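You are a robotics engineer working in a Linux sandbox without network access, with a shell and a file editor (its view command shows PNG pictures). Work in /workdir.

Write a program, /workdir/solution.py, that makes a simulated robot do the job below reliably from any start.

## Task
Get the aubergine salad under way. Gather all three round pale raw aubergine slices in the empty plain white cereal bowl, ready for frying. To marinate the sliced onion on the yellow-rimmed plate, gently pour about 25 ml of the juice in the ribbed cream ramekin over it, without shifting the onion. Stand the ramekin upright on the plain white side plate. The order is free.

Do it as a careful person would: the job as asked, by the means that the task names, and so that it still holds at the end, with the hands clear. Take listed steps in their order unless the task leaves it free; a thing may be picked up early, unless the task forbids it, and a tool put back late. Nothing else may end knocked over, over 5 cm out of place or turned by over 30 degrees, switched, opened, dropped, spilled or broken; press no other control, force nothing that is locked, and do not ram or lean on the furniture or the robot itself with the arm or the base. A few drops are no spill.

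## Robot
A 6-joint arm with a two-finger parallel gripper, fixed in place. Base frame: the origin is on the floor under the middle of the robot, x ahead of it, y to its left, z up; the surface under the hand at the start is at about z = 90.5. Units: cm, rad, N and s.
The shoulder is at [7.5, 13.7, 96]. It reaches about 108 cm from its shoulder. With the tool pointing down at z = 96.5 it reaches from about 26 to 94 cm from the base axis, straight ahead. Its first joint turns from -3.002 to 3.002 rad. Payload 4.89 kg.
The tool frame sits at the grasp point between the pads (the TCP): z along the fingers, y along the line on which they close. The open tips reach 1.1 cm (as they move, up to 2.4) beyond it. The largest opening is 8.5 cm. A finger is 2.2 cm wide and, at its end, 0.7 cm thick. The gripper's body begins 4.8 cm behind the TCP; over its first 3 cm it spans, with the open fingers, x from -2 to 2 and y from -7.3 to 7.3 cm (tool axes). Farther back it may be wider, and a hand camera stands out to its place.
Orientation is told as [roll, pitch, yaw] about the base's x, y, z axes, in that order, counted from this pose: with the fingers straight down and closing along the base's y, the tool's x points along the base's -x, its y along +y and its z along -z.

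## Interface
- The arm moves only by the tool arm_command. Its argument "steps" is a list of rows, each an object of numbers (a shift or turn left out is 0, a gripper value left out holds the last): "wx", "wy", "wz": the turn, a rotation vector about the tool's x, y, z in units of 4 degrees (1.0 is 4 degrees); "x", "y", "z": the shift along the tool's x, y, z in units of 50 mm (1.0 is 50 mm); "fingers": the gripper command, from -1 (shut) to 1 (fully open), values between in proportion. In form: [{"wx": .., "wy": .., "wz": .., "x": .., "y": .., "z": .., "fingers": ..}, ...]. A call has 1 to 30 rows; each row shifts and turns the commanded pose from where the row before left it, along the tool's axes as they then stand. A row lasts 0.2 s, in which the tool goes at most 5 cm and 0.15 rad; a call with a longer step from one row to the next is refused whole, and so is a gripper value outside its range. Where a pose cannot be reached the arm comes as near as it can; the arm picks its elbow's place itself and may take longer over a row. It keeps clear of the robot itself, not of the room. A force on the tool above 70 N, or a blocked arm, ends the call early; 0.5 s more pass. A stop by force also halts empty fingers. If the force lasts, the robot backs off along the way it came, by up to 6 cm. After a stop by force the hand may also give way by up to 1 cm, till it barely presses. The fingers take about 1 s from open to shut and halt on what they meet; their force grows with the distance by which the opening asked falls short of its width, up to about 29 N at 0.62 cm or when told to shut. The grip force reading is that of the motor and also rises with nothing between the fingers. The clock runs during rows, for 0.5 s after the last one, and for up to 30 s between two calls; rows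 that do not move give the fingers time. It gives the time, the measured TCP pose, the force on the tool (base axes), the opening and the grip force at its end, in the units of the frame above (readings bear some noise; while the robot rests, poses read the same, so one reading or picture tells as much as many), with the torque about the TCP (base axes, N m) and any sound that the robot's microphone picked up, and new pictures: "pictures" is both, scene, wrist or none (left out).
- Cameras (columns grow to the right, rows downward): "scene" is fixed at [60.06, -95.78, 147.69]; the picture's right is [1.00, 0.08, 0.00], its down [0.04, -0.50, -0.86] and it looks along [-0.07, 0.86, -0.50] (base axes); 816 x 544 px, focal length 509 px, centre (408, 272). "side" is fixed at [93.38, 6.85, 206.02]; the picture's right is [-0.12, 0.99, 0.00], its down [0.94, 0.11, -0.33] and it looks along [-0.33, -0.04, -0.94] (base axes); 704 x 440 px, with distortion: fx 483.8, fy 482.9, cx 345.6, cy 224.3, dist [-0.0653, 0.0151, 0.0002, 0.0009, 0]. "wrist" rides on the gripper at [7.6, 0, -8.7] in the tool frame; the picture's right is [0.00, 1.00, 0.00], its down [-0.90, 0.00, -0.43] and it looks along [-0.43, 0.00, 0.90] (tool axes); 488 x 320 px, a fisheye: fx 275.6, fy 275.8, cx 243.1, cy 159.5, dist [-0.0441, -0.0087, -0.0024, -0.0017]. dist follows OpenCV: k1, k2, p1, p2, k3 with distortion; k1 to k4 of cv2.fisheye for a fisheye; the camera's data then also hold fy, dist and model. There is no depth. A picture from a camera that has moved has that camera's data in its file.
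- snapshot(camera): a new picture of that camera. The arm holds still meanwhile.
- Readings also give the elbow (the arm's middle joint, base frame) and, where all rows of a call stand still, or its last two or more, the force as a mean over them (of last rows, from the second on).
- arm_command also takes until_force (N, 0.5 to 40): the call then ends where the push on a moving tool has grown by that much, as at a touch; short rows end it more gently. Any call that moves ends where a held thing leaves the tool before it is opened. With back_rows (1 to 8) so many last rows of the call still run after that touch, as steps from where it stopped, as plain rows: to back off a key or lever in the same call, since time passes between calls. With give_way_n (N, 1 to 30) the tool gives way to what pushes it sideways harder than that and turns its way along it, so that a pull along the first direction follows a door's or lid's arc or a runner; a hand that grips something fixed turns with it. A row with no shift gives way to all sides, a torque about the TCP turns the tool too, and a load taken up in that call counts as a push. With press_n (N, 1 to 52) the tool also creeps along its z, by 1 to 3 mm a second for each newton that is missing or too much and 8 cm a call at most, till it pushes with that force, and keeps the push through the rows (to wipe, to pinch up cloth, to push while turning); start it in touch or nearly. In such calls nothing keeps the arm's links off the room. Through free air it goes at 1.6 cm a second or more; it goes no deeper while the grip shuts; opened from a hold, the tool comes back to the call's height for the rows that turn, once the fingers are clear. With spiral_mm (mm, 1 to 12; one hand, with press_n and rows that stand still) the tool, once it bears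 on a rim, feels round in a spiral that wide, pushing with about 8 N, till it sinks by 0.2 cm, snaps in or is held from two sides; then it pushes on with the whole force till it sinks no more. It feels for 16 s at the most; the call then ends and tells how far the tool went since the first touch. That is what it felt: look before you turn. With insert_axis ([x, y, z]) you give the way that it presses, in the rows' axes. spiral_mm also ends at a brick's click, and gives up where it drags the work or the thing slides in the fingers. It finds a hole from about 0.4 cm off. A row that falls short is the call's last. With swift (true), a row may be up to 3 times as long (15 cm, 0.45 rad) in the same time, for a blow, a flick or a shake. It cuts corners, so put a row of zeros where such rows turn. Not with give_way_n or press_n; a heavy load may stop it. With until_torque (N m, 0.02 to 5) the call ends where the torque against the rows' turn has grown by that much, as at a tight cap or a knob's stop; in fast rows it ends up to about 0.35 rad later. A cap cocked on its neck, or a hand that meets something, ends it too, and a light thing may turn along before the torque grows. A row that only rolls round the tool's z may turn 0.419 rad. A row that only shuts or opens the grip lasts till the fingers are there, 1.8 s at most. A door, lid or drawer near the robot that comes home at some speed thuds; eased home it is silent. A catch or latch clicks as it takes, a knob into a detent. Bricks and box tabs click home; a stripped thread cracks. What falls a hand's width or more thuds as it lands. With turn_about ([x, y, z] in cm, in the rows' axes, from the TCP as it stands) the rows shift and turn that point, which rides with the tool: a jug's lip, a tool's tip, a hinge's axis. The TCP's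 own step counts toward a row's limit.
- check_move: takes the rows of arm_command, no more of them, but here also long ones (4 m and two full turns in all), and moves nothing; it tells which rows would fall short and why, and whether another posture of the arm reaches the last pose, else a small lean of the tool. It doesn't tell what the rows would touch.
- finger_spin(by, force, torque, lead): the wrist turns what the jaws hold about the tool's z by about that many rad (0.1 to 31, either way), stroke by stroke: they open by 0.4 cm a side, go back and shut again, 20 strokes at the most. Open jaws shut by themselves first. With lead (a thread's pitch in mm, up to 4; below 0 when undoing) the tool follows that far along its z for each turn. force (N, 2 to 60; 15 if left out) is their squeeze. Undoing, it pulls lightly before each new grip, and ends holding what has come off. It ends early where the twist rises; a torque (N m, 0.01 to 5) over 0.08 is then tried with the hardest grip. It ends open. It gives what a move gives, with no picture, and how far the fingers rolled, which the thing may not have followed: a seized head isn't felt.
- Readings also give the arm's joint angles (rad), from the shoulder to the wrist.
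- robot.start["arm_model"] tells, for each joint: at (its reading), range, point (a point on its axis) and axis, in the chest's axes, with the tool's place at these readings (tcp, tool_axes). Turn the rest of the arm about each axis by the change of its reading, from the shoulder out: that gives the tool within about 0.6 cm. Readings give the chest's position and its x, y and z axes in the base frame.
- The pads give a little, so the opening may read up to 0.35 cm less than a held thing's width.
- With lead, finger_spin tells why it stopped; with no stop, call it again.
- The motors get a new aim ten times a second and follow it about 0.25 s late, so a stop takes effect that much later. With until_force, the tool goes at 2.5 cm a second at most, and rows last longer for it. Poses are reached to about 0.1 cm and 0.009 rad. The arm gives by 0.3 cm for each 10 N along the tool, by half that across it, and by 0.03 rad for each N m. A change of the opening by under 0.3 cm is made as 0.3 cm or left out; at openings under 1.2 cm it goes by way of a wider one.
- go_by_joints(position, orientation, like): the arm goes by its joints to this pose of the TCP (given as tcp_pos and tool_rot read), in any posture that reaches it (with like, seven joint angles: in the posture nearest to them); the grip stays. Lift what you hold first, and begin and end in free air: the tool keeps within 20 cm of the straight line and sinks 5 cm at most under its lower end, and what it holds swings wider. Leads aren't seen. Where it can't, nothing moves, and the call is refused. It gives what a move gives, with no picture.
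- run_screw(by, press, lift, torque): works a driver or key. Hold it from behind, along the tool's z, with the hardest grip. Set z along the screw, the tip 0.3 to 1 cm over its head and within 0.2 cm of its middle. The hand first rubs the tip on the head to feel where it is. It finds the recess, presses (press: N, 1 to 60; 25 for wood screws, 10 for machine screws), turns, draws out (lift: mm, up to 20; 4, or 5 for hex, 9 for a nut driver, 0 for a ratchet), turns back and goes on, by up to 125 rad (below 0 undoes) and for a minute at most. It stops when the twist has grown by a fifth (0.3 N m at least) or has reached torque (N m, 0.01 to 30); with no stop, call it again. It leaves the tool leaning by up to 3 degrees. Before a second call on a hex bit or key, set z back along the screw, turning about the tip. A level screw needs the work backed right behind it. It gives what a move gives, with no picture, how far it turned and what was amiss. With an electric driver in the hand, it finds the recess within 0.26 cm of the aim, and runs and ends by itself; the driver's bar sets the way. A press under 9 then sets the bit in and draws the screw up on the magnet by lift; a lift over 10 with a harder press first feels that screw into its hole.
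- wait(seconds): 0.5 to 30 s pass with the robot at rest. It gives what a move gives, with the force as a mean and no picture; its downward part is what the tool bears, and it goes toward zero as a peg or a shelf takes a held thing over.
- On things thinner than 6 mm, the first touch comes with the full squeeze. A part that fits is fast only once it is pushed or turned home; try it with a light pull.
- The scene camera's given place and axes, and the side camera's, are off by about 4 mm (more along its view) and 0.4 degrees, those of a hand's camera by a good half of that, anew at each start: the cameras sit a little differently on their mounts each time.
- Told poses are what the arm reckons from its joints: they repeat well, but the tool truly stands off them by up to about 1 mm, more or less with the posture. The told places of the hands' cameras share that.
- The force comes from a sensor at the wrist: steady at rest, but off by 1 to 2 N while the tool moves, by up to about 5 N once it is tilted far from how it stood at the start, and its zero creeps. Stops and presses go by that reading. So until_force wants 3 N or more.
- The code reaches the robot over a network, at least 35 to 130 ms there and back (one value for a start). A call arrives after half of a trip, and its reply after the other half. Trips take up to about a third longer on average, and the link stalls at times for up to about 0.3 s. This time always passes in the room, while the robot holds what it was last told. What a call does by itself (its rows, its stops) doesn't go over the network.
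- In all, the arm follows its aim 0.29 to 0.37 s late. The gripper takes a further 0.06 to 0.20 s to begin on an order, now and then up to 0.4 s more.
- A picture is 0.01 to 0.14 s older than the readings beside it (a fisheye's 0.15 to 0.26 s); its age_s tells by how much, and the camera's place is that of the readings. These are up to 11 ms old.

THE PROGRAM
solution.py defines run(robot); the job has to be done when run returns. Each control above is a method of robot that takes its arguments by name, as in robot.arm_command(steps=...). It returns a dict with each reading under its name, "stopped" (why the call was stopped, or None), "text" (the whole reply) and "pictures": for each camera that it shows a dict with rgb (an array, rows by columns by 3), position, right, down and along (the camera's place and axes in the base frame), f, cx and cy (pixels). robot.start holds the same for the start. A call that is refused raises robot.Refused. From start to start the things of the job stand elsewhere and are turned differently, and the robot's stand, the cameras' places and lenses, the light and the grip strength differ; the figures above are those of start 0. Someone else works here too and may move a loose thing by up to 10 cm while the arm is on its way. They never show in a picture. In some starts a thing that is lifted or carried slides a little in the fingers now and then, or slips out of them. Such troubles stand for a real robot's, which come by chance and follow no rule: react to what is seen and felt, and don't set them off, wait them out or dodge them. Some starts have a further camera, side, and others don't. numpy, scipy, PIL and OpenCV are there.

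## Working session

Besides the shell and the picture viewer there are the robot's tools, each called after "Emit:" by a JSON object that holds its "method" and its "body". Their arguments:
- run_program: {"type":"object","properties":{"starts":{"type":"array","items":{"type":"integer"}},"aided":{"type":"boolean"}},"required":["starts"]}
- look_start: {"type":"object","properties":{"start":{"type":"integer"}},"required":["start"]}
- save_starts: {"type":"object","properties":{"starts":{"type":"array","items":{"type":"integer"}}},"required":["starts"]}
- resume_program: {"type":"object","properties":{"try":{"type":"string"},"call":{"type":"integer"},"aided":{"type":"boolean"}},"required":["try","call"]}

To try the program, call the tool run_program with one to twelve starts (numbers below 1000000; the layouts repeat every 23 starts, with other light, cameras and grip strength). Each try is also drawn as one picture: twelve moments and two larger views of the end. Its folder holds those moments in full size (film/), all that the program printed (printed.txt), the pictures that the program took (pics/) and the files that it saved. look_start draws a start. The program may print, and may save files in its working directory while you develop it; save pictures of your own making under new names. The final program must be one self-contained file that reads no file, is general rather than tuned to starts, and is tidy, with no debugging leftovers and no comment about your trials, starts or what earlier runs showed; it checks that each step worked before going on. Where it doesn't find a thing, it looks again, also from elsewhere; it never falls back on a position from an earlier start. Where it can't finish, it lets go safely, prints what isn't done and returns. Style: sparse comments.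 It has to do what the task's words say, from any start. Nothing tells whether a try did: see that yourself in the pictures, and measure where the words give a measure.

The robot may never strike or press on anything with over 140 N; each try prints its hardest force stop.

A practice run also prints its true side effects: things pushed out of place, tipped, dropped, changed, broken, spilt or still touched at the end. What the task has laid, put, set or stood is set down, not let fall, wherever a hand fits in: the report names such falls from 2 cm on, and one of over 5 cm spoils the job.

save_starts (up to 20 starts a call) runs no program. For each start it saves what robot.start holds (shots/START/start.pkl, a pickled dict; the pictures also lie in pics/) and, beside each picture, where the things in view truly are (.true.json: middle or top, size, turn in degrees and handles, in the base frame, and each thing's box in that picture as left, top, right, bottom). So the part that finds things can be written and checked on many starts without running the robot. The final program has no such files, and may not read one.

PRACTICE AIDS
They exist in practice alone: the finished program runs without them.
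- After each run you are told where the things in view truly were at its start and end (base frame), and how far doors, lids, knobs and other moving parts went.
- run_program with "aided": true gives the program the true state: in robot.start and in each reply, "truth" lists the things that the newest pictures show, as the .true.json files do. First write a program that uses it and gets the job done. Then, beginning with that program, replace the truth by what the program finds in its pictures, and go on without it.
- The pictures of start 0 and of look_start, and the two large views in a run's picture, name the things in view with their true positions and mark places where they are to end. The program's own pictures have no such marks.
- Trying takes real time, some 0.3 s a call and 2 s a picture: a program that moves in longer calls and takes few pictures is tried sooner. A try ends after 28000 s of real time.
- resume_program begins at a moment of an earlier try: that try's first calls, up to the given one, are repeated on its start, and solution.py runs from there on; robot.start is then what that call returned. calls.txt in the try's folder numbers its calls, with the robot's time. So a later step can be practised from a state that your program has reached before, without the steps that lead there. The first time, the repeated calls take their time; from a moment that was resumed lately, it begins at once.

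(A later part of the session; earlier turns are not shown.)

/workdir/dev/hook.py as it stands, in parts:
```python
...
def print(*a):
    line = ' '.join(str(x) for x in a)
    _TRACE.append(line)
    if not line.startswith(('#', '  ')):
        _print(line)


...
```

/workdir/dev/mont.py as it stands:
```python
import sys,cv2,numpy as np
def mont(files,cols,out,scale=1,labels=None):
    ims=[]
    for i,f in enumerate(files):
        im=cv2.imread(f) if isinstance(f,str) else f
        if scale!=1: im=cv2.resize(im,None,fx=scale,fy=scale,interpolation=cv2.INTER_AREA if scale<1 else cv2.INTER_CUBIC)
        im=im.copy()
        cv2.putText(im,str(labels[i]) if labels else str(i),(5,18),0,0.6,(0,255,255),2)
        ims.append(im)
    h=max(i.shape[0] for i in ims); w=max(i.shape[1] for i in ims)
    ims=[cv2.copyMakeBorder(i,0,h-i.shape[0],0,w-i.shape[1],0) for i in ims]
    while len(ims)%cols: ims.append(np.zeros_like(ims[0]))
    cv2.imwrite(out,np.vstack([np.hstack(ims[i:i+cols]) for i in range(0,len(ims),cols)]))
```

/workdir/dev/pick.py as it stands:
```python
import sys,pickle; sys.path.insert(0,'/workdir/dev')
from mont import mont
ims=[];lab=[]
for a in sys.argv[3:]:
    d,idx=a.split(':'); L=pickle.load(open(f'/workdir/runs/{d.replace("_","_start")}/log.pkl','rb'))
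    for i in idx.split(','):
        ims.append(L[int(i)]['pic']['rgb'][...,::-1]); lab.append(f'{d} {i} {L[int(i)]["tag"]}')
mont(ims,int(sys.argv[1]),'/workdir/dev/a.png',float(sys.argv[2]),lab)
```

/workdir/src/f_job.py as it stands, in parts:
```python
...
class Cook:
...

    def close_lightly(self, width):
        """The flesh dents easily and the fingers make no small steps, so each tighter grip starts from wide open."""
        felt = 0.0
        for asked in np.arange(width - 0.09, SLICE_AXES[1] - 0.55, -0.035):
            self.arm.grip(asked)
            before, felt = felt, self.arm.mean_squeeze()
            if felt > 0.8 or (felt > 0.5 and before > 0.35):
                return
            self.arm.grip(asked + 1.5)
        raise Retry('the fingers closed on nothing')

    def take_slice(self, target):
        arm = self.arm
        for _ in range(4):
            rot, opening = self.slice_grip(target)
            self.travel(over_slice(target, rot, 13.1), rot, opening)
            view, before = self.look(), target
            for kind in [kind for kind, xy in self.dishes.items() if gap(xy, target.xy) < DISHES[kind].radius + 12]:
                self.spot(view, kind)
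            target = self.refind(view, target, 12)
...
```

```bash
cd /workdir/runs; for s in 0 1 4 5; do echo == $s; grep -E "^A slice|laid|close_lightly.* g([0-9]\.[5-9]|[1-9]\.)|STOP|  slice|take_slice n(5|6|7|8) " 035_start$s/trace.txt | sed 's/np.float64//; s/array//g; s/take_slice/ts/; s/close_lightly/cl/; s/F\[[^]]*\]//' | cut -c1-130 | tail -$([ $s = 0 ] && echo 16 || echo 34); done
```

```text
== 0
#61 t90.8 ts>cl n3 p[45.76, 20.46, 93.09] r[0.001, -0.284, 0.86]  w4.04 g1.0  
#66 t96.8 ts n5 p[45.75, 20.46, 95.09] r[0.001, -0.284, 0.86]  w4.04 g1.0  
  laid [52.9  42.61 92.37] [52.84 42.67]
  slice Slice(xy=([47.54, 10.28]), yaw=(1.2513532065697206), axes=([4.91, 3.98]))
#86 t128.7 ts n8 p[47.42, 9.72, 92.94] r[0.0, -0.21, 1.265]  w5.64 g0.1  
#87 t130.2 ts>cl n3 p[47.43, 9.72, 92.93] r[0.0, -0.21, 1.265]  w4.08 g0.8  
#92 t136.2 ts n5 p[47.4, 9.74, 94.96] r[0.0, -0.208, 1.265]  w4.08 g1.4  
  laid [52.89 42.77 93.03] [52.89 42.67]
  slice Slice(xy=([64.94, 11.93]), yaw=(0.5948687963759107), axes=([5.04, 3.94]))
#113 t174.6 ts n7 p[65.28, 12.51, 93.0] r[0.0, -0.284, -2.255]  w5.88 g0.1  
#138 t206.6 ts>cl n3 p[65.31, 12.51, 93.02] r[0.0, -0.284, -2.255]  w4.12 g0.9  
#150 t221.9 ts>cl n3 p[65.31, 12.51, 93.02] r[0.0, -0.284, -2.255]  w4.08 g1.5  
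#155 t227.9 ts n5 p[65.33, 12.5, 94.99] r[0.0, -0.284, -2.253]  w4.08 g1.2  
  laid [52.71 42.82 93.62] [52.73 42.86]
#208 t328.6 stand_on_plate>set_down n26 p[54.15, -35.92, 96.03] r[-0.058, -0.009, 0.0]  w0.56 g27.5 STOP stopped in row 17: the fo
3 slices laid in the bowl, 24.0 ml of juice poured.
== 1
#85 t129.7 ts>cl n3 p[38.71, 15.38, 93.13] r[0.005, -0.286, 0.302]  w3.97 g0.5  
#90 t135.7 ts n5 p[38.68, 15.36, 95.1] r[0.005, -0.286, 0.302]  w3.89 g0.0  
A slice: it slipped out of the fingers; looking again.
  slice Slice(xy=([54.19, 20.47]), yaw=(-1.1996321676423503), axes=([4.98, 4.01]))
#109 t161.2 ts n7 p[53.93, 21.14, 93.1] r[0.0, -0.279, -1.183]  w5.65 g0.1  
#122 t178.2 ts>cl n3 p[53.93, 21.15, 93.11] r[0.0, -0.279, -1.192]  w3.99 g1.2  
#128 t186.0 ts>cl n3 p[53.93, 21.15, 93.11] r[0.0, -0.279, -1.192]  w4.03 g0.6  
#134 t193.7 ts>cl n3 p[53.93, 21.15, 93.13] r[0.0, -0.279, -1.192]  w3.97 g0.5  
#139 t199.7 ts n5 p[53.94, 21.07, 95.1] r[0.0, -0.279, -1.194]  w3.93 g0.1  
A slice: it slipped out of the fingers; looking again.
  slice Slice(xy=([54.26, 20.5 ]), yaw=(-1.1989359579374148), axes=([4.99, 4.01]))
#158 t227.1 ts n7 p[54.05, 21.09, 93.1] r[0.005, -0.277, -1.182]  w5.67 g0.1  
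#171 t243.7 ts>cl n3 p[54.05, 21.09, 93.11] r[-0.005, -0.279, -1.18]  w3.99 g0.6  
#177 t251.5 ts>cl n3 p[54.05, 21.1, 93.12] r[-0.004, -0.279, -1.18]  w3.97 g0.5  
#182 t257.5 ts n5 p[54.08, 21.1, 95.08] r[-0.004, -0.279, -1.18]  w3.97 g1.0  
#189 t270.9 lay_slice n9 p[62.06, 42.03, 94.03] r[0.0, -0.005, -1.187]  w3.93 g0.3 STOP stopped in row 9: the force on the tool ch
  laid [62.06 42.03 91.9 ] [62.02 42.  ]
A slice: it is not where it was; looking again.
  slice Slice(xy=([39.33, 15.73]), yaw=(0.5665958417573558), axes=([4.93, 4.05]))
#244 t367.3 ts n7 p[38.95, 15.48, 92.96] r[0.002, -0.206, 0.305]  w5.92 g0.0  
#263 t392.1 ts>cl n3 p[38.91, 15.56, 92.98] r[0.002, -0.206, 0.305]  w4.2 g0.5  
#269 t400.3 ts>cl n3 p[38.91, 15.56, 93.0] r[0.002, -0.206, 0.305]  w4.12 g0.5  
#274 t406.4 ts n5 p[38.9, 15.54, 94.97] r[0.002, -0.206, 0.305]  w4.12 g0.9  
  laid [61.77 41.75 92.44] [61.82 41.8 ]
A slice: it is not where it was; looking again.
  slice Slice(xy=([44.14, 29.69]), yaw=(1.4171190722944724), axes=([5.02, 3.96]))
#338 t519.7 ts n7 p[44.52, 30.15, 92.97] r[-0.002, -0.277, -2.105]  w5.92 g0.0  
#369 t559.9 ts>cl n3 p[44.52, 30.15, 92.97] r[-0.002, -0.277, -2.105]  w4.2 g0.7  
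#380 t573.5 ts n5 p[44.51, 30.11, 95.01] r[-0.002, -0.277, -2.105]  w4.2 g0.6  
  laid [62.1  41.95 93.  ] [62.11 42.01]
#427 t657.4 pour_portion>set_down n24 p[43.16, 8.43, 96.11] r[-0.054, -0.017, 0.0]  w0.57 g19.6 STOP stopped in row 17: the force 
#447 t682.9 pour_portion>set_down n11 p[43.13, 8.54, 96.92] r[-0.012, 0.004, 0.007]  w0.57 g20.0 STOP stopped in row 4: the force 
#475 t724.1 stand_on_plate>set_down n27 p[49.66, -20.09, 96.25] r[-0.045, 0.0, 0.0]  w0.57 g19.8 STOP stopped in row 17: the force
3 slices laid in the bowl, 25.0 ml of juice poured.
== 4
  slice Slice(xy=([69.98, 22.62]), yaw=(-1.2508399157488064), axes=([4.7 , 3.77]))
#544 t822.1 ts n7 p[69.44, 22.84, 92.94] r[0.002, -0.281, -0.464]  w6.32 g0.0  
#587 t878.5 ts>cl n3 p[69.44, 22.83, 92.95] r[0.002, -0.281, -0.464]  w4.56 g0.9  
#593 t886.4 ts>cl n3 p[69.44, 22.83, 92.96] r[0.002, -0.281, -0.464]  w4.56 g0.8  
#598 t892.5 ts n5 p[69.41, 22.84, 94.94] r[0.002, -0.279, -0.464]  w4.56 g1.1  
A slice: it slipped out of the fingers; looking again.
  slice Slice(xy=([69.9 , 22.39]), yaw=(-1.2355689381323185), axes=([4.7 , 3.77]))
#645 t971.6 ts n7 p[69.31, 22.81, 93.01] r[0.004, -0.281, -0.557]  w6.23 g0.0  
#718 t1068.5 ts>cl n3 p[69.31, 22.84, 93.01] r[-0.007, -0.283, -0.546]  w4.31 g1.1  
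#723 t1074.7 ts n5 p[69.36, 22.81, 95.05] r[-0.005, -0.283, -0.546]  w4.28 g0.0  
A slice: it slipped out of the fingers; looking again.
  slice Slice(xy=([69.85, 22.12]), yaw=(-1.2182837106094986), axes=([4.72, 3.78]))
#772 t1153.8 ts n8 p[69.22, 22.37, 92.97] r[0.005, -0.281, -0.56]  w6.11 g0.1  
#821 t1218.5 ts>cl n3 p[69.25, 22.42, 93.0] r[0.003, -0.281, -0.56]  w4.37 g1.2  
#827 t1226.5 ts>cl n3 p[69.27, 22.39, 93.01] r[0.0, -0.277, -0.56]  w4.37 g0.0 STOP stopped in row 3: the held thing left the tool
#845 t1250.1 ts>cl n3 p[69.25, 22.39, 93.04] r[0.002, -0.276, -0.56]  w4.28 g0.7  
#857 t1266.4 ts>cl n3 p[69.22, 22.4, 93.21] r[-0.002, -0.272, -0.56]  w4.19 g0.9 STOP stopped in row 3: the held thing left the to
#869 t1282.3 ts>cl n3 p[69.23, 22.39, 93.17] r[-0.002, -0.274, -0.558]  w4.12 g0.6  
#881 t1297.9 ts>cl n3 p[69.23, 22.39, 93.18] r[-0.002, -0.274, -0.558]  w4.0 g0.5  
#929 t1365.2 ts>cl n3 p[69.22, 22.42, 93.2] r[-0.003, -0.274, -0.558]  w3.81 g0.6  
#935 t1373.5 ts>cl n3 p[69.22, 22.42, 93.23] r[-0.003, -0.274, -0.558]  w3.69 g0.8  
#947 t1393.5 ts>cl n3 p[69.23, 22.4, 93.21] r[-0.003, -0.274, -0.558]  w3.63 g0.7  
#952 t1399.7 ts n5 p[69.23, 22.4, 95.17] r[-0.003, -0.274, -0.558]  w3.6 g0.1  
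A slice: it slipped out of the fingers; looking again.
  slice Slice(xy=([70.31, 21.08]), yaw=(-1.1391843760728475), axes=([4.68, 3.82]))
#1002 t1487.7 ts n7 p[69.86, 20.75, 92.98] r[0.002, -0.281, 0.658]  w6.63 g0.0  
#1045 t1545.3 ts>cl n3 p[69.86, 20.76, 92.99] r[0.002, -0.281, 0.658]  w4.87 g1.1  
#1051 t1553.2 ts>cl n3 p[69.86, 20.75, 93.0] r[0.002, -0.281, 0.658]  w4.87 g0.9  
#1057 t1561.1 ts>cl n3 p[69.86, 20.74, 92.93] r[-0.002, -0.276, 0.66]  w4.84 g1.8  
#1062 t1567.2 ts n5 p[69.8, 20.77, 95.0] r[-0.002, -0.276, 0.66]  w4.84 g1.7  
#1064 t1569.9 lay_slice>hover>travel n10 p[69.57, 21.08, 100.95] r[-0.002, -0.276, 0.66]  w4.84 g2.1 STOP stopped in row 2: the he
  laid [58.95 35.81 93.08] [58.97 35.83]
#1115 t1662.6 stand_on_plate>set_down n26 p[49.77, -29.02, 96.31] r[-0.049, -0.007, 0.0]  w0.71 g39.9 STOP stopped in row 16: the 
3 slices laid in the bowl, 25.8 ml of juice poured.
== 5
#350 t484.8 ts n5 p[62.26, 23.15, 95.04] r[-0.002, -0.279, 1.228]  w3.84 g0.1  
A slice: it slipped out of the fingers; looking again.
  slice Slice(xy=([47.38,  7.04]), yaw=(-0.7611314505095639), axes=([4.81, 3.91]))
#399 t564.0 ts n8 p[46.93, 7.52, 93.05] r[0.0, -0.279, -0.773]  w5.65 g0.1  
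#430 t603.7 ts>cl n3 p[46.93, 7.53, 93.06] r[0.0, -0.279, -0.773]  w3.93 g0.8  
#436 t611.1 ts>cl n3 p[46.93, 7.53, 93.06] r[0.0, -0.279, -0.773]  w3.93 g0.8  
#447 t624.7 ts n5 p[46.9, 7.52, 95.04] r[0.0, -0.279, -0.773]  w3.89 g0.9  
  laid [55.53 47.13 91.75] [55.51 47.07]
  slice Slice(xy=([51.18, 28.41]), yaw=(1.0820931528429354), axes=([4.86, 3.81]))
#469 t662.2 ts n7 p[51.11, 27.99, 92.97] r[0.004, -0.209, 1.487]  w5.92 g0.0  
#506 t710.3 ts>cl n3 p[51.11, 27.98, 92.98] r[0.004, -0.209, 1.487]  w4.16 g0.9  
#512 t717.7 ts>cl n3 p[51.11, 27.98, 92.99] r[0.004, -0.209, 1.487]  w4.16 g0.7  
#518 t725.2 ts>cl n3 p[51.11, 27.98, 93.01] r[0.002, -0.209, 1.487]  w4.12 g0.6  
#523 t731.1 ts n5 p[51.1, 27.99, 94.95] r[0.004, -0.209, 1.487]  w4.12 g0.3  
  laid [55.63 46.58 92.47] [55.57 46.52]
A slice: it is not where it was; looking again.
  slice Slice(xy=([63.13, 24.67]), yaw=(1.2283513987459136), axes=([4.82, 3.86]))
#587 t839.2 ts n7 p[63.54, 25.23, 93.05] r[0.002, -0.28, -2.302]  w5.92 g0.1  
#660 t932.1 ts>cl n3 p[63.53, 25.16, 93.06] r[-0.004, -0.286, -2.3]  w3.97 g0.8  
#666 t939.8 ts>cl n3 p[63.52, 25.19, 93.1] r[-0.002, -0.286, -2.3]  w3.89 g1.0  
#671 t945.7 ts n5 p[63.56, 25.19, 95.05] r[-0.004, -0.284, -2.3]  w3.89 g0.1  
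A slice: it slipped out of the fingers; looking again.
  slice Slice(xy=([62.16, 24.5 ]), yaw=(1.2521666375017173), axes=([4.81, 3.85]))
#720 t1025.1 ts n6 p[61.59, 24.74, 92.91] r[-0.004, -0.281, -0.333]  w6.72 g0.1  
#786 t1107.9 ts n5 p[61.57, 24.74, 94.99] r[-0.004, -0.281, -0.333]  w4.72 g0.0  
A slice: it slipped out of the fingers; looking again.
  slice Slice(xy=([63.06, 24.91]), yaw=(1.174042664192461), axes=([4.65, 3.88]))
#835 t1185.4 ts n7 p[63.35, 25.57, 93.08] r[0.005, -0.281, -1.92]  w5.61 g0.0  
#890 t1255.0 ts>cl n3 p[63.4, 25.5, 93.11] r[0.0, -0.274, -1.929]  w3.76 g0.9  
#896 t1262.8 ts>cl n3 p[63.4, 25.52, 93.17] r[0.003, -0.281, -1.928]  w3.59 g2.6  
#901 t1268.4 ts n5 p[63.36, 25.54, 94.67] r[0.003, -0.279, -1.929]  w3.8 g0.1 STOP stopped in row 4: the held thing left the tool;
  laid [55.86 47.11 93.08] [55.8  47.12]
#965 t1369.5 stand_on_plate>set_down n26 p[52.58, -32.59, 96.23] r[-0.073, -0.009, 0.0]  w0.67 g29.8 STOP stopped in row 17: the f
3 slices laid in the bowl, 23.4 ml of juice poured.
```

```bash
cd /workdir/runs; grep -nE "^A slice|STOP|  slice|roomy|spot other|take_slice n" 035_start4/trace.txt | sed 's/np.float64//; s/array//g; s/take_slice/ts/; s/close_lightly/cl/' | cut -c1-150 | sed -n 14,75p; grep "  survey" 035_start4/trace.txt | sed -n '3p;$p' | sed 's/array//g'; echo; grep -A32 "^#901" 035_start5/trace.txt | cut -c1-150
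```

```text
44:A slice: it slipped out of the fingers; looking again.
50:  roomy -0.03 0.28 5.84
54:  roomy -0.04 0.28 6.49
55:#62 t97.5 ts n2 p[41.34, 5.87, 101.01] r[-0.004, -0.284, -0.044] F[1.3, -0.3, 0.6] w5.67 g0.1  
56:#63 t101.2 ts n15 p[43.36, 5.8, 94.02] r[0.007, -0.279, -0.045] F[0.2, -0.1, 0.7] w5.67 g0.0  
58:  slice Slice(xy=([44.1 ,  5.88]), yaw=(-0.05152783998630802), axes=([4.74, 3.77]))
59:#66 t103.6 ts n2 p[43.15, 5.98, 94.05] r[-0.002, -0.276, -0.035] F[0.4, 0.0, 0.3] w5.67 g0.0  
60:#67 t105.8 ts n7 p[43.45, 5.88, 93.07] r[-0.005, -0.285, -0.042] F[0.6, -0.2, 0.2] w5.67 g0.1  
70:#97 t145.2 ts n5 p[43.45, 5.85, 95.05] r[-0.005, -0.285, -0.042] F[0.4, 0.0, -0.3] w3.91 g0.9  
84:  roomy -0.72 0.21 1.37
88:  spot other dish [83.42 22.59] (([83.18, 22.06]), (0.18195473142544225))
89:  roomy -0.63 0.21 1.44
90:#114 t171.6 ts n2 p[68.43, 24.44, 100.99] r[0.004, -0.208, -0.63] F[0.6, -0.2, 0.1] w6.2 g0.0  
91:#115 t175.4 ts n15 p[69.65, 23.56, 94.07] r[0.004, -0.208, -0.63] F[0.1, -0.4, 0.3] w6.2 g0.0  
93:  slice Slice(xy=([70.11, 23.32]), yaw=(-1.320040095421699), axes=([4.71, 3.78]))
94:#118 t177.8 ts n2 p[69.59, 23.71, 93.83] r[-0.007, -0.21, -0.629] F[0.3, -0.2, 0.2] w6.2 g0.1  
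95:#119 t179.9 ts n7 p[69.72, 23.65, 92.98] r[0.005, -0.215, -0.63] F[0.3, -0.2, 0.3] w6.2 g0.0  
109:#161 t235.9 ts n5 p[69.66, 23.54, 94.96] r[0.005, -0.215, -0.63] F[0.2, -0.5, -0.7] w4.53 g0.0  
113:A slice: it slipped out of the fingers; looking again.
119:  roomy -0.63 0.21 1.61
123:  spot other dish [83.1  22.36] (([83.3 , 22.09]), (0.16772574718346597))
124:  roomy -0.63 0.21 1.53
125:#175 t253.6 ts n2 p[68.32, 24.24, 101.12] r[-0.002, -0.211, -0.632] F[0.6, -0.3, 0.7] w6.32 g0.1  
126:#176 t257.4 ts n15 p[69.59, 23.39, 93.89] r[-0.002, -0.211, -0.634] F[0.3, -0.5, 0.3] w6.32 g0.1  
128:  slice Slice(xy=([70.02, 23.1 ]), yaw=(-1.3146853674201124), axes=([4.71, 3.79]))
129:#179 t259.8 ts n2 p[69.46, 23.41, 93.92] r[0.007, -0.21, -0.633] F[0.5, -0.4, 0.5] w6.32 g0.1  
130:#180 t262.0 ts n7 p[69.64, 23.43, 92.96] r[-0.003, -0.211, -0.632] F[0.0, -0.4, 0.0] w6.32 g0.1  
142:#216 t309.1 ts n5 p[69.64, 23.45, 94.95] r[-0.003, -0.211, -0.632] F[0.3, -0.2, -0.2] w4.53 g0.1  
146:A slice: it slipped out of the fingers; looking again.
182:  roomy -1.45 0.21 4.29
186:  roomy -1.48 0.21 4.7
187:#260 t383.3 ts n2 p[59.9, 14.98, 101.08] r[-0.001, -0.208, -1.481] F[0.1, -0.5, -0.2] w5.64 g0.0  
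188:#261 t387.0 ts n15 p[59.99, 13.51, 94.08] r[-0.001, -0.208, -1.481] F[-0.2, -0.4, -0.2] w5.64 g0.2  
190:  slice Slice(xy=([60.11, 13.05]), yaw=(-1.4855940283979596), axes=([4.7 , 3.79]))
191:#264 t389.4 ts n2 p[60.05, 13.7, 93.98] r[0.005, -0.211, -1.484] F[0.1, -0.9, -0.5] w5.64 g0.0  
192:#265 t391.6 ts n7 p[60.1, 13.6, 93.06] r[0.005, -0.211, -1.484] F[0.1, -0.3, -0.2] w5.64 g0.1  
198:#283 t415.4 ts n5 p[60.12, 13.62, 95.02] r[-0.004, -0.208, -1.482] F[-0.1, -0.7, -1.2] w4.0 g1.5  
211:  roomy -0.55 0.28 1.45
215:  spot other dish [83.12 22.39] (([83.33, 22.07]), (0.1298507466969327))
216:  roomy -0.46 0.28 1.46
217:#298 t439.2 ts n2 p[67.4, 24.0, 101.02] r[-0.004, -0.277, -0.454] F[0.4, -0.6, -0.5] w6.35 g0.0  
218:#299 t443.0 ts n15 p[69.29, 23.06, 93.75] r[0.002, -0.281, -0.461] F[0.1, -0.5, -0.3] w6.35 g0.0  
220:  slice Slice(xy=([69.9 , 22.88]), yaw=(-1.292157027815187), axes=([4.7 , 3.77]))
221:#302 t445.4 ts n2 p[69.15, 23.25, 93.89] r[0.002, -0.281, -0.463] F[1.0, -0.4, -0.2] w6.35 g0.0  
222:#303 t447.6 ts n7 p[69.37, 23.21, 92.91] r[0.002, -0.281, -0.454] F[0.0, -0.3, -0.3] w6.35 g0.0  
238:#351 t510.3 ts n5 p[69.35, 23.21, 94.94] r[0.002, -0.281, -0.454] F[0.7, -0.4, -0.2] w4.56 g0.0  
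242:A slice: it slipped out of the fingers; looking again.
278:  roomy 0.67 0.28 1.65
282:  spot other dish [83.09 22.39] (([83.62, 23.05]), (0.14674488186960125))
283:  roomy 0.76 0.28 1.63
284:#395 t587.9 ts n30 p[72.37, 24.46, 101.08] r[0.002, -0.279, -2.314] F[-0.4, -0.9, -1.0] w6.73 g0.0  
285:#396 t589.2 ts n3 p[72.56, 24.59, 100.99] r[-0.002, -0.283, -2.38] F[-0.3, -0.6, -1.1] w6.73 g0.1  
286:#397 t592.1 ts n15 p[71.61, 23.79, 96.92] r[-0.002, -0.283, -2.389] F[-0.1, -0.6, -1.7] w6.73 g0.0 STOP stopped in row 11: the force on the tool c
287:A slice: something is in the way of the fingers; looking again.
323:  roomy 0.34 0.28 1.69
327:  spot other dish [83.51 22.33] (([83.17, 22.18]), (0.13352061706029655))
328:  roomy 0.34 0.28 1.66
329:#436 t663.1 ts n2 p[67.49, 21.51, 101.06] r[0.005, -0.276, 0.347] F[0.6, 0.4, 0.1] w6.63 g0.1  
330:#437 t667.1 ts n16 p[69.43, 22.19, 93.86] r[0.0, -0.281, 0.349] F[0.8, 0.1, 0.4] w6.63 g0.2  
332:  slice Slice(xy=([69.99, 22.51]), yaw=(-1.2166400767390289), axes=([4.67, 3.81]))
333:#440 t669.5 ts n2 p[69.17, 22.26, 93.7] r[-0.007, -0.276, 0.342] F[0.6, 0.2, -0.1] w6.63 g0.1  
334:#441 t671.5 ts n6 p[69.41, 22.29, 92.95] r[0.0, -0.281, 0.339] F[0.4, -0.1, -0.2] w6.63 g0.1  
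  survey {'ramekin': ([55.37,  1.93]), 'side plate': ([ 49.95, -33.44]), 'bowl': ([58.73, 35.46]), 'onion plate': ([82.8 ,  2.54])} [([44.58,  5.6 ]), ([60.44, 12.45]), ([62.26, 21.19])]
  survey {'ramekin': ([55.38,  1.91]), 'side plate': ([ 49.92, -33.42]), 'bowl': ([58.78, 35.49]), 'onion plate': ([82.96,  2.51]), 'other dish': ([83.48, 22.37])} [([70.33, 21.  ])]

#901 t1268.4 take_slice n5 p[63.36, 25.54, 94.67] r[0.003, -0.279, -1.929] F[-0.3, 0.7, -0.8] w3.8 g0.1 STOP stopped in row 4: the held thing left the
#903 pic 107 take_slice>look
#904 t1271.7 lay_slice>hover>travel n7 p[63.37, 25.53, 101.05] r[0.004, -0.281, -1.928] F[-0.5, 0.9, -0.7] w3.8 g0.0  
#906 pic 108 lay_slice>hover>travel>look
#907 t1275.9 lay_slice>hover>travel n12 p[55.24, 47.0, 101.17] r[0.003, 0.0, -1.602] F[0.2, 0.2, -0.1] w3.8 g0.1  
#909 pic 109 lay_slice>hover>travel>look
#911 pic 110 lay_slice>hover>look>look
  spot bowl [55.3  46.91] (array([55.81, 47.12]), np.float64(0.5718454605766548))
#912 t1279.4 lay_slice n2 p[55.86, 47.03, 101.16] r[-0.005, 0.0, -1.602] F[0.2, 0.4, -0.1] w3.8 g0.0  
#914 pic 111 lay_slice>look
#915 t1283.5 lay_slice n11 p[55.84, 47.19, 96.01] r[0.003, 0.0, -1.593] F[-0.1, 0.6, -0.1] w3.8 g0.0  
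#917 pic 112 lay_slice>look
#918 t1287.1 lay_slice n9 p[55.86, 47.11, 95.24] r[0.003, 0.0, -1.602] F[0.2, 0.9, 0.4] w3.8 g0.0  
#920 pic 113 lay_slice>look
#921 t1289.9 lay_slice n3 p[55.86, 47.11, 95.24] r[0.003, 0.0, -1.602] F[0.2, 0.6, 0.4] w4.68 g0.1  
#922 t1292.0 lay_slice n7 p[55.83, 47.1, 103.55] r[0.003, 0.0, -1.602] F[0.2, 0.4, -0.4] w4.68 g0.1  
#924 pic 114 lay_slice>look>look
  spot bowl [55.81 47.12] (array([55.8 , 47.12]), np.float64(0.6397585570578673))
  laid [55.86 47.11 93.08] [55.8  47.12]
  roomy 0.0 0.0 12.15
#925 t1297.6 take_ramekin>hover>travel n18 p[56.73, 4.18, 102.61] r[0.004, 0.001, -0.005] F[0.1, 0.8, -0.1] w2.39 g0.1  
#927 pic 115 take_ramekin>hover>look>look
  spot ramekin [56.72  0.06] [array([57.01, -0.04])]
  roomy 0.0 0.0 11.86
#928 t1300.0 take_ramekin n2 p[57.04, 4.05, 101.08] r[0.004, 0.002, 0.003] F[-0.1, 0.6, 0.3] w2.39 g0.2  
#929 t1301.9 take_ramekin n6 p[57.01, 4.15, 98.33] r[-0.005, 0.0, 0.004] F[-0.4, 0.2, -0.4] w2.39 g0.2  
#931 pic 116 take_ramekin>look>look
  standing [57.   -0.05 95.04] [ 0.63 -0.32] 2.343
#932 t1304.3 take_ramekin n2 p[57.02, 4.08, 98.29] r[0.002, 0.001, -0.004] F[-0.4, 0.9, 0.1] w2.39 g0.1  
#933 t1307.0 take_ramekin n10 p[56.99, 4.07, 95.6] r[0.0, 0.001, -0.004] F[0.4, 0.4, 0.1] w2.39 g0.1  
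#934 t1308.7 take_ramekin n3 p[57.01, 4.03, 95.76] r[-0.012, 0.0, -0.002] F[0.7, -0.1, 2.4] w0.71 g29.9  
#935 t1310.8 take_ramekin n7 p[56.96, 4.07, 97.38] r[-0.002, 0.0, -0.004] F[-0.3, 0.6, -3.5] w0.67 g30.0  
#936 t1312.0 pour_portion>measure_juice>travel n2 p[57.07, 4.08, 97.59] r[-0.01, -0.002, 0.004] F[-0.1, 0.4, -3.7] w0.67 g29.4  
```

```bash
cd /workdir; P=$(grep -B12 "^#397" runs/035_start4/trace.txt | grep -o "pic [0-9]*" | tail -1 | cut -c5-); echo $P; python3 dev/pick.py 4 0.9 035_5:107,108,109,110,112,114 035_4:$P,$((P+1)); python3 - <<EOF
import pickle
L=pickle.load(open('/workdir/runs/035_start4/log.pkl','rb'))
for i in (0,1,2,3,5,8,10,$P,$P+1,$P+2,len(L)-12):
    print(i,[(t['name'],t['centre'],t['size'],t.get('yaw')) for t in L[i]['truth'] if t['name']=='brinjal' or ('dish' in t['name'] or 'bowl' in t['name']) and 'cereal' not in t['name']])
print(sorted({t['name'] for e in L for t in e['truth']}))
EOF
```

```text
55
0 []
1 []
2 []
3 []
5 []
8 []
10 []
55 []
56 []
57 []
128 []
['cereal bowl', 'dish cloth', 'fried aubergine slice', 'fried aubergine strip', 'green chilli slice', 'inner onion layer', 'middle onion layer', 'onion heart', 'onion sliver', 'outer onion layer', 'ramekin', 'raw aubergine slice', 'red onion piece', 'serving spoon', 'side plate', 'teaspoon', 'tongs', 'yellow-rimmed plate']
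```

View /workdir/dev/a.png

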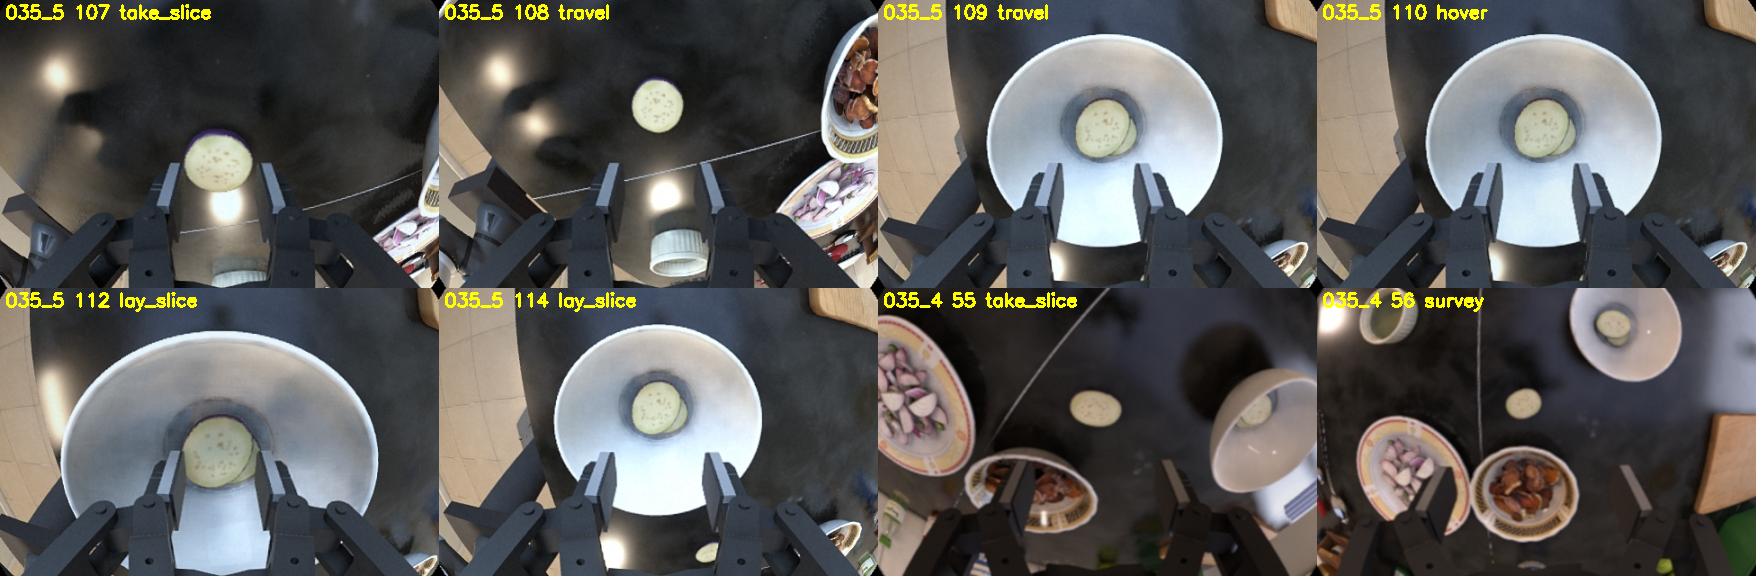

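```bash
cd /workdir; python3 - <<EOF
import pickle
L=pickle.load(open('/workdir/runs/035_start4/log.pkl','rb'))
seen=set()
for i,e in enumerate(L):
    for t in e['truth']:
        if t['name'] in('serving spoon','dish cloth','tongs','teaspoon'):
            k=str((t['name'],t['centre'],t['size'],t.get('yaw'),t.get('tilt'),t.get('foot_top_z')))
            if k not in seen: seen.add(k); print(i,k)
EOF
python3 dev/pick.py 3 1.2 035_4:0,2,50,56,57,58; grep -B14 -A8 "^#397" runs/035_start4/trace.txt | cut -c1-260
```

```text
#386 t569.7 survey>travel n8 p[71.97, 6.0, 117.99] r[-0.002, 0.143, 0.0] F[-0.5, -0.1, -0.9] w8.53 g0.0  
#388 pic 53 survey>look>look
  survey {'ramekin': array([55.39,  1.93]), 'side plate': array([ 49.95, -33.42]), 'bowl': array([58.76, 35.47]), 'onion plate': array([82.95,  2.53]), 'other dish': array([83.09, 22.39])} [array([70.09, 22.43])]
#389 t574.6 survey>travel n9 p[65.94, 31.96, 117.96] r[0.002, 0.15, 0.0] F[0.0, -0.4, -1.1] w8.53 g0.0  
#391 pic 54 survey>look>look
  survey {'ramekin': array([55.39,  1.93]), 'side plate': array([ 49.95, -33.42]), 'bowl': array([58.75, 35.49]), 'onion plate': array([82.95,  2.53]), 'other dish': array([83.09, 22.39])} [array([70.09, 22.43])]
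  roomy 0.67 0.28 1.65
#392 t579.6 take_slice>travel n9 p[67.19, 20.18, 103.42] r[0.0, -0.276, 0.67] F[0.3, 0.7, -0.2] w6.73 g0.1  
#394 pic 55 take_slice>look>look
  spot bowl [58.75 35.49] None
  spot other dish [83.09 22.39] (array([83.62, 23.05]), np.float64(0.14674488186960125))
  roomy 0.76 0.28 1.63
#395 t587.9 take_slice n30 p[72.37, 24.46, 101.08] r[0.002, -0.279, -2.314] F[-0.4, -0.9, -1.0] w6.73 g0.0  
#396 t589.2 take_slice n3 p[72.56, 24.59, 100.99] r[-0.002, -0.283, -2.38] F[-0.3, -0.6, -1.1] w6.73 g0.1  
#397 t592.1 take_slice n15 p[71.61, 23.79, 96.92] r[-0.002, -0.283, -2.389] F[-0.1, -0.6, -1.7] w6.73 g0.0 STOP stopped in row 11: the force on the tool changed by as much as was asked; the commanded pose now lies on the row's line, as far along as the tool go
A slice: something is in the way of the fingers; looking again.
#398 t593.8 back_off n3 p[71.61, 23.79, 96.95] r[-0.002, -0.283, -2.389] F[-0.1, -0.9, -1.7] w7.25 g0.1  
#399 t595.8 back_off n6 p[73.03, 25.15, 103.56] r[0.0, -0.279, -2.387] F[-0.7, -0.5, -1.4] w7.25 g0.1  
#400 t601.8 survey>travel n26 p[70.26, 24.16, 115.0] r[0.0, 0.15, 0.0] F[-0.2, -0.3, -0.7] w8.53 g0.1  
#402 pic 56 survey>look>look
  survey {'ramekin': array([55.39,  1.93]), 'side plate': array([ 49.95, -33.42]), 'bowl': array([58.75, 35.49]), 'onion plate': array([82.95,  2.57]), 'other dish': array([83.51, 22.33])} [array([70.2 , 22.44])]
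#403 t607.0 survey>travel n9 p[53.99, 40.02, 127.1] r[0.0, 0.149, 0.0] F[0.7, 0.4, -1.2] w8.53 g0.0  
#405 pic 57 survey>look>lookTraceback (most recent call last):
  File "<stdin>", line 7, in <module>
KeyError: 'size'
```

View /workdir/dev/a.png

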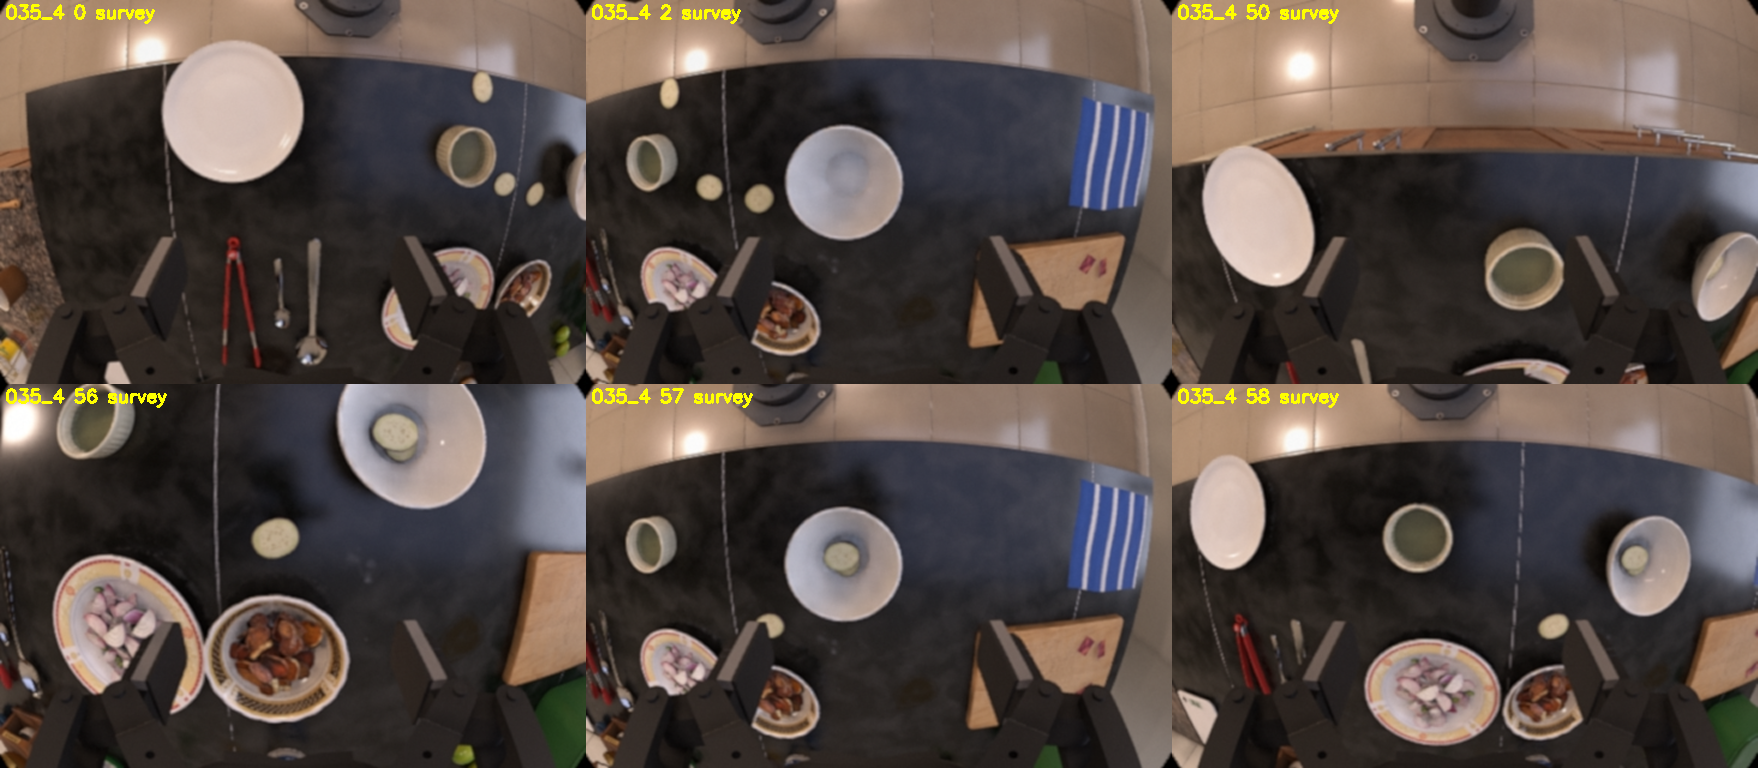

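```bash
cd /workdir; python3 - <<EOF
import pickle
L=pickle.load(open('/workdir/runs/035_start4/log.pkl','rb'))
seen=set()
for i,e in enumerate(L):
    new=[]
    for t in e['truth']:
        if 'fried' in t['name']:
            k=str((t['name'][-5:],t['centre'],t.get('yaw'),t.get('tilt')))
            if k not in seen: seen.add(k); new.append(k)
    if new: print(i,e['call'],len(new),new[:4])
EOF
grep -n "STOP\|TEXT" runs/035_start4/trace.txt | cut -c1-170
```

```text
2 9 2 ["('slice', [79.8, 26.5, 93.3], -52.0, 33)", "('strip', [79.4, 24.8, 93.2], -106.0, 54)"]
3 12 8 ["('slice', [79.7, 20.5, 93.4], -90.0, 15)", "('slice', [79.0, 21.6, 92.3], -44.0, 27)", "('slice', [79.0, 20.3, 92.0], -73.0, 33)", "('strip', [78.8, 22.8, 92.3], 158.0, 45)"]
4 16 1 ["('strip', [80.4, 25.4, 93.3], -119.0, 51)"]
5 21 1 ["('strip', [81.9, 20.9, 93.9], 142.0, 14)"]
13 101 3 ["('slice', [81.6, 26.7, 92.1], -68.0, 30)", "('strip', [81.6, 25.5, 92.7], 2.0, 55)", "('slice', [81.9, 24.2, 93.6], -13.0, 11)"]
14 106 1 ["('slice', [81.7, 24.5, 91.6], -162.0, 11)"]
20 171 1 ["('slice', [82.6, 23.1, 94.3], 62.0, 35)"]
35 256 1 ["('strip', [82.9, 24.4, 93.9], -13.0, 87)"]
56 402 9 ["('slice', [79.8, 23.8, 93.3], 35.0, 25)", "('strip', [79.1, 24.6, 92.9], -131.0, 85)", "('strip', [78.8, 22.4, 92.4], 157.0, 72)", "('slice', [80.3, 26.4, 93.1], -49.0, 35)"]
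61 417 2 ["('slice', [79.3, 21.9, 92.2], -56.0, 18)", "('slice', [79.6, 20.5, 91.8], -72.0, 23)"]
66 432 1 ["('slice', [82.0, 24.3, 93.1], -6.0, 18)"]
71 505 1 ["('strip', [82.0, 21.0, 93.6], 133.0, 2)"]
127 1000 1 ["('slice', [80.8, 19.2, 92.4], -51.0, 66)"]
128 1067 1 ["('slice', [81.9, 26.7, 91.9], -64.0, 28)"]
286:#397 t592.1 take_slice n15 p[71.61, 23.79, 96.92] r[-0.002, -0.283, -2.389] F[-0.1, -0.6, -1.7] w6.73 g0.0 STOP stopped in row 11: the force on the tool changed by as
570:#827 t1226.5 take_slice>close_lightly n3 p[69.27, 22.39, 93.01] r[0.0, -0.277, -0.56] F[1.0, -1.1, 0.9] w4.37 g0.0 STOP stopped in row 3: the held thing left the tool
580:#857 t1266.4 take_slice>close_lightly n3 p[69.22, 22.4, 93.21] r[-0.002, -0.272, -0.56] F[0.4, -0.7, 2.1] w4.19 g0.9 STOP stopped in row 3: the held thing left the to
686:#1064 t1569.9 lay_slice>hover>travel n10 p[69.57, 21.08, 100.95] r[-0.002, -0.276, 0.66] F[1.0, 0.1, 0.0] w4.84 g2.1 STOP stopped in row 2: the held thing left the to
744:#1115 t1662.6 stand_on_plate>set_down n26 p[49.77, -29.02, 96.31] r[-0.049, -0.007, 0.0] F[0.5, -0.2, -1.9] w0.71 g39.9 STOP stopped in row 16: the force on the tool 
```

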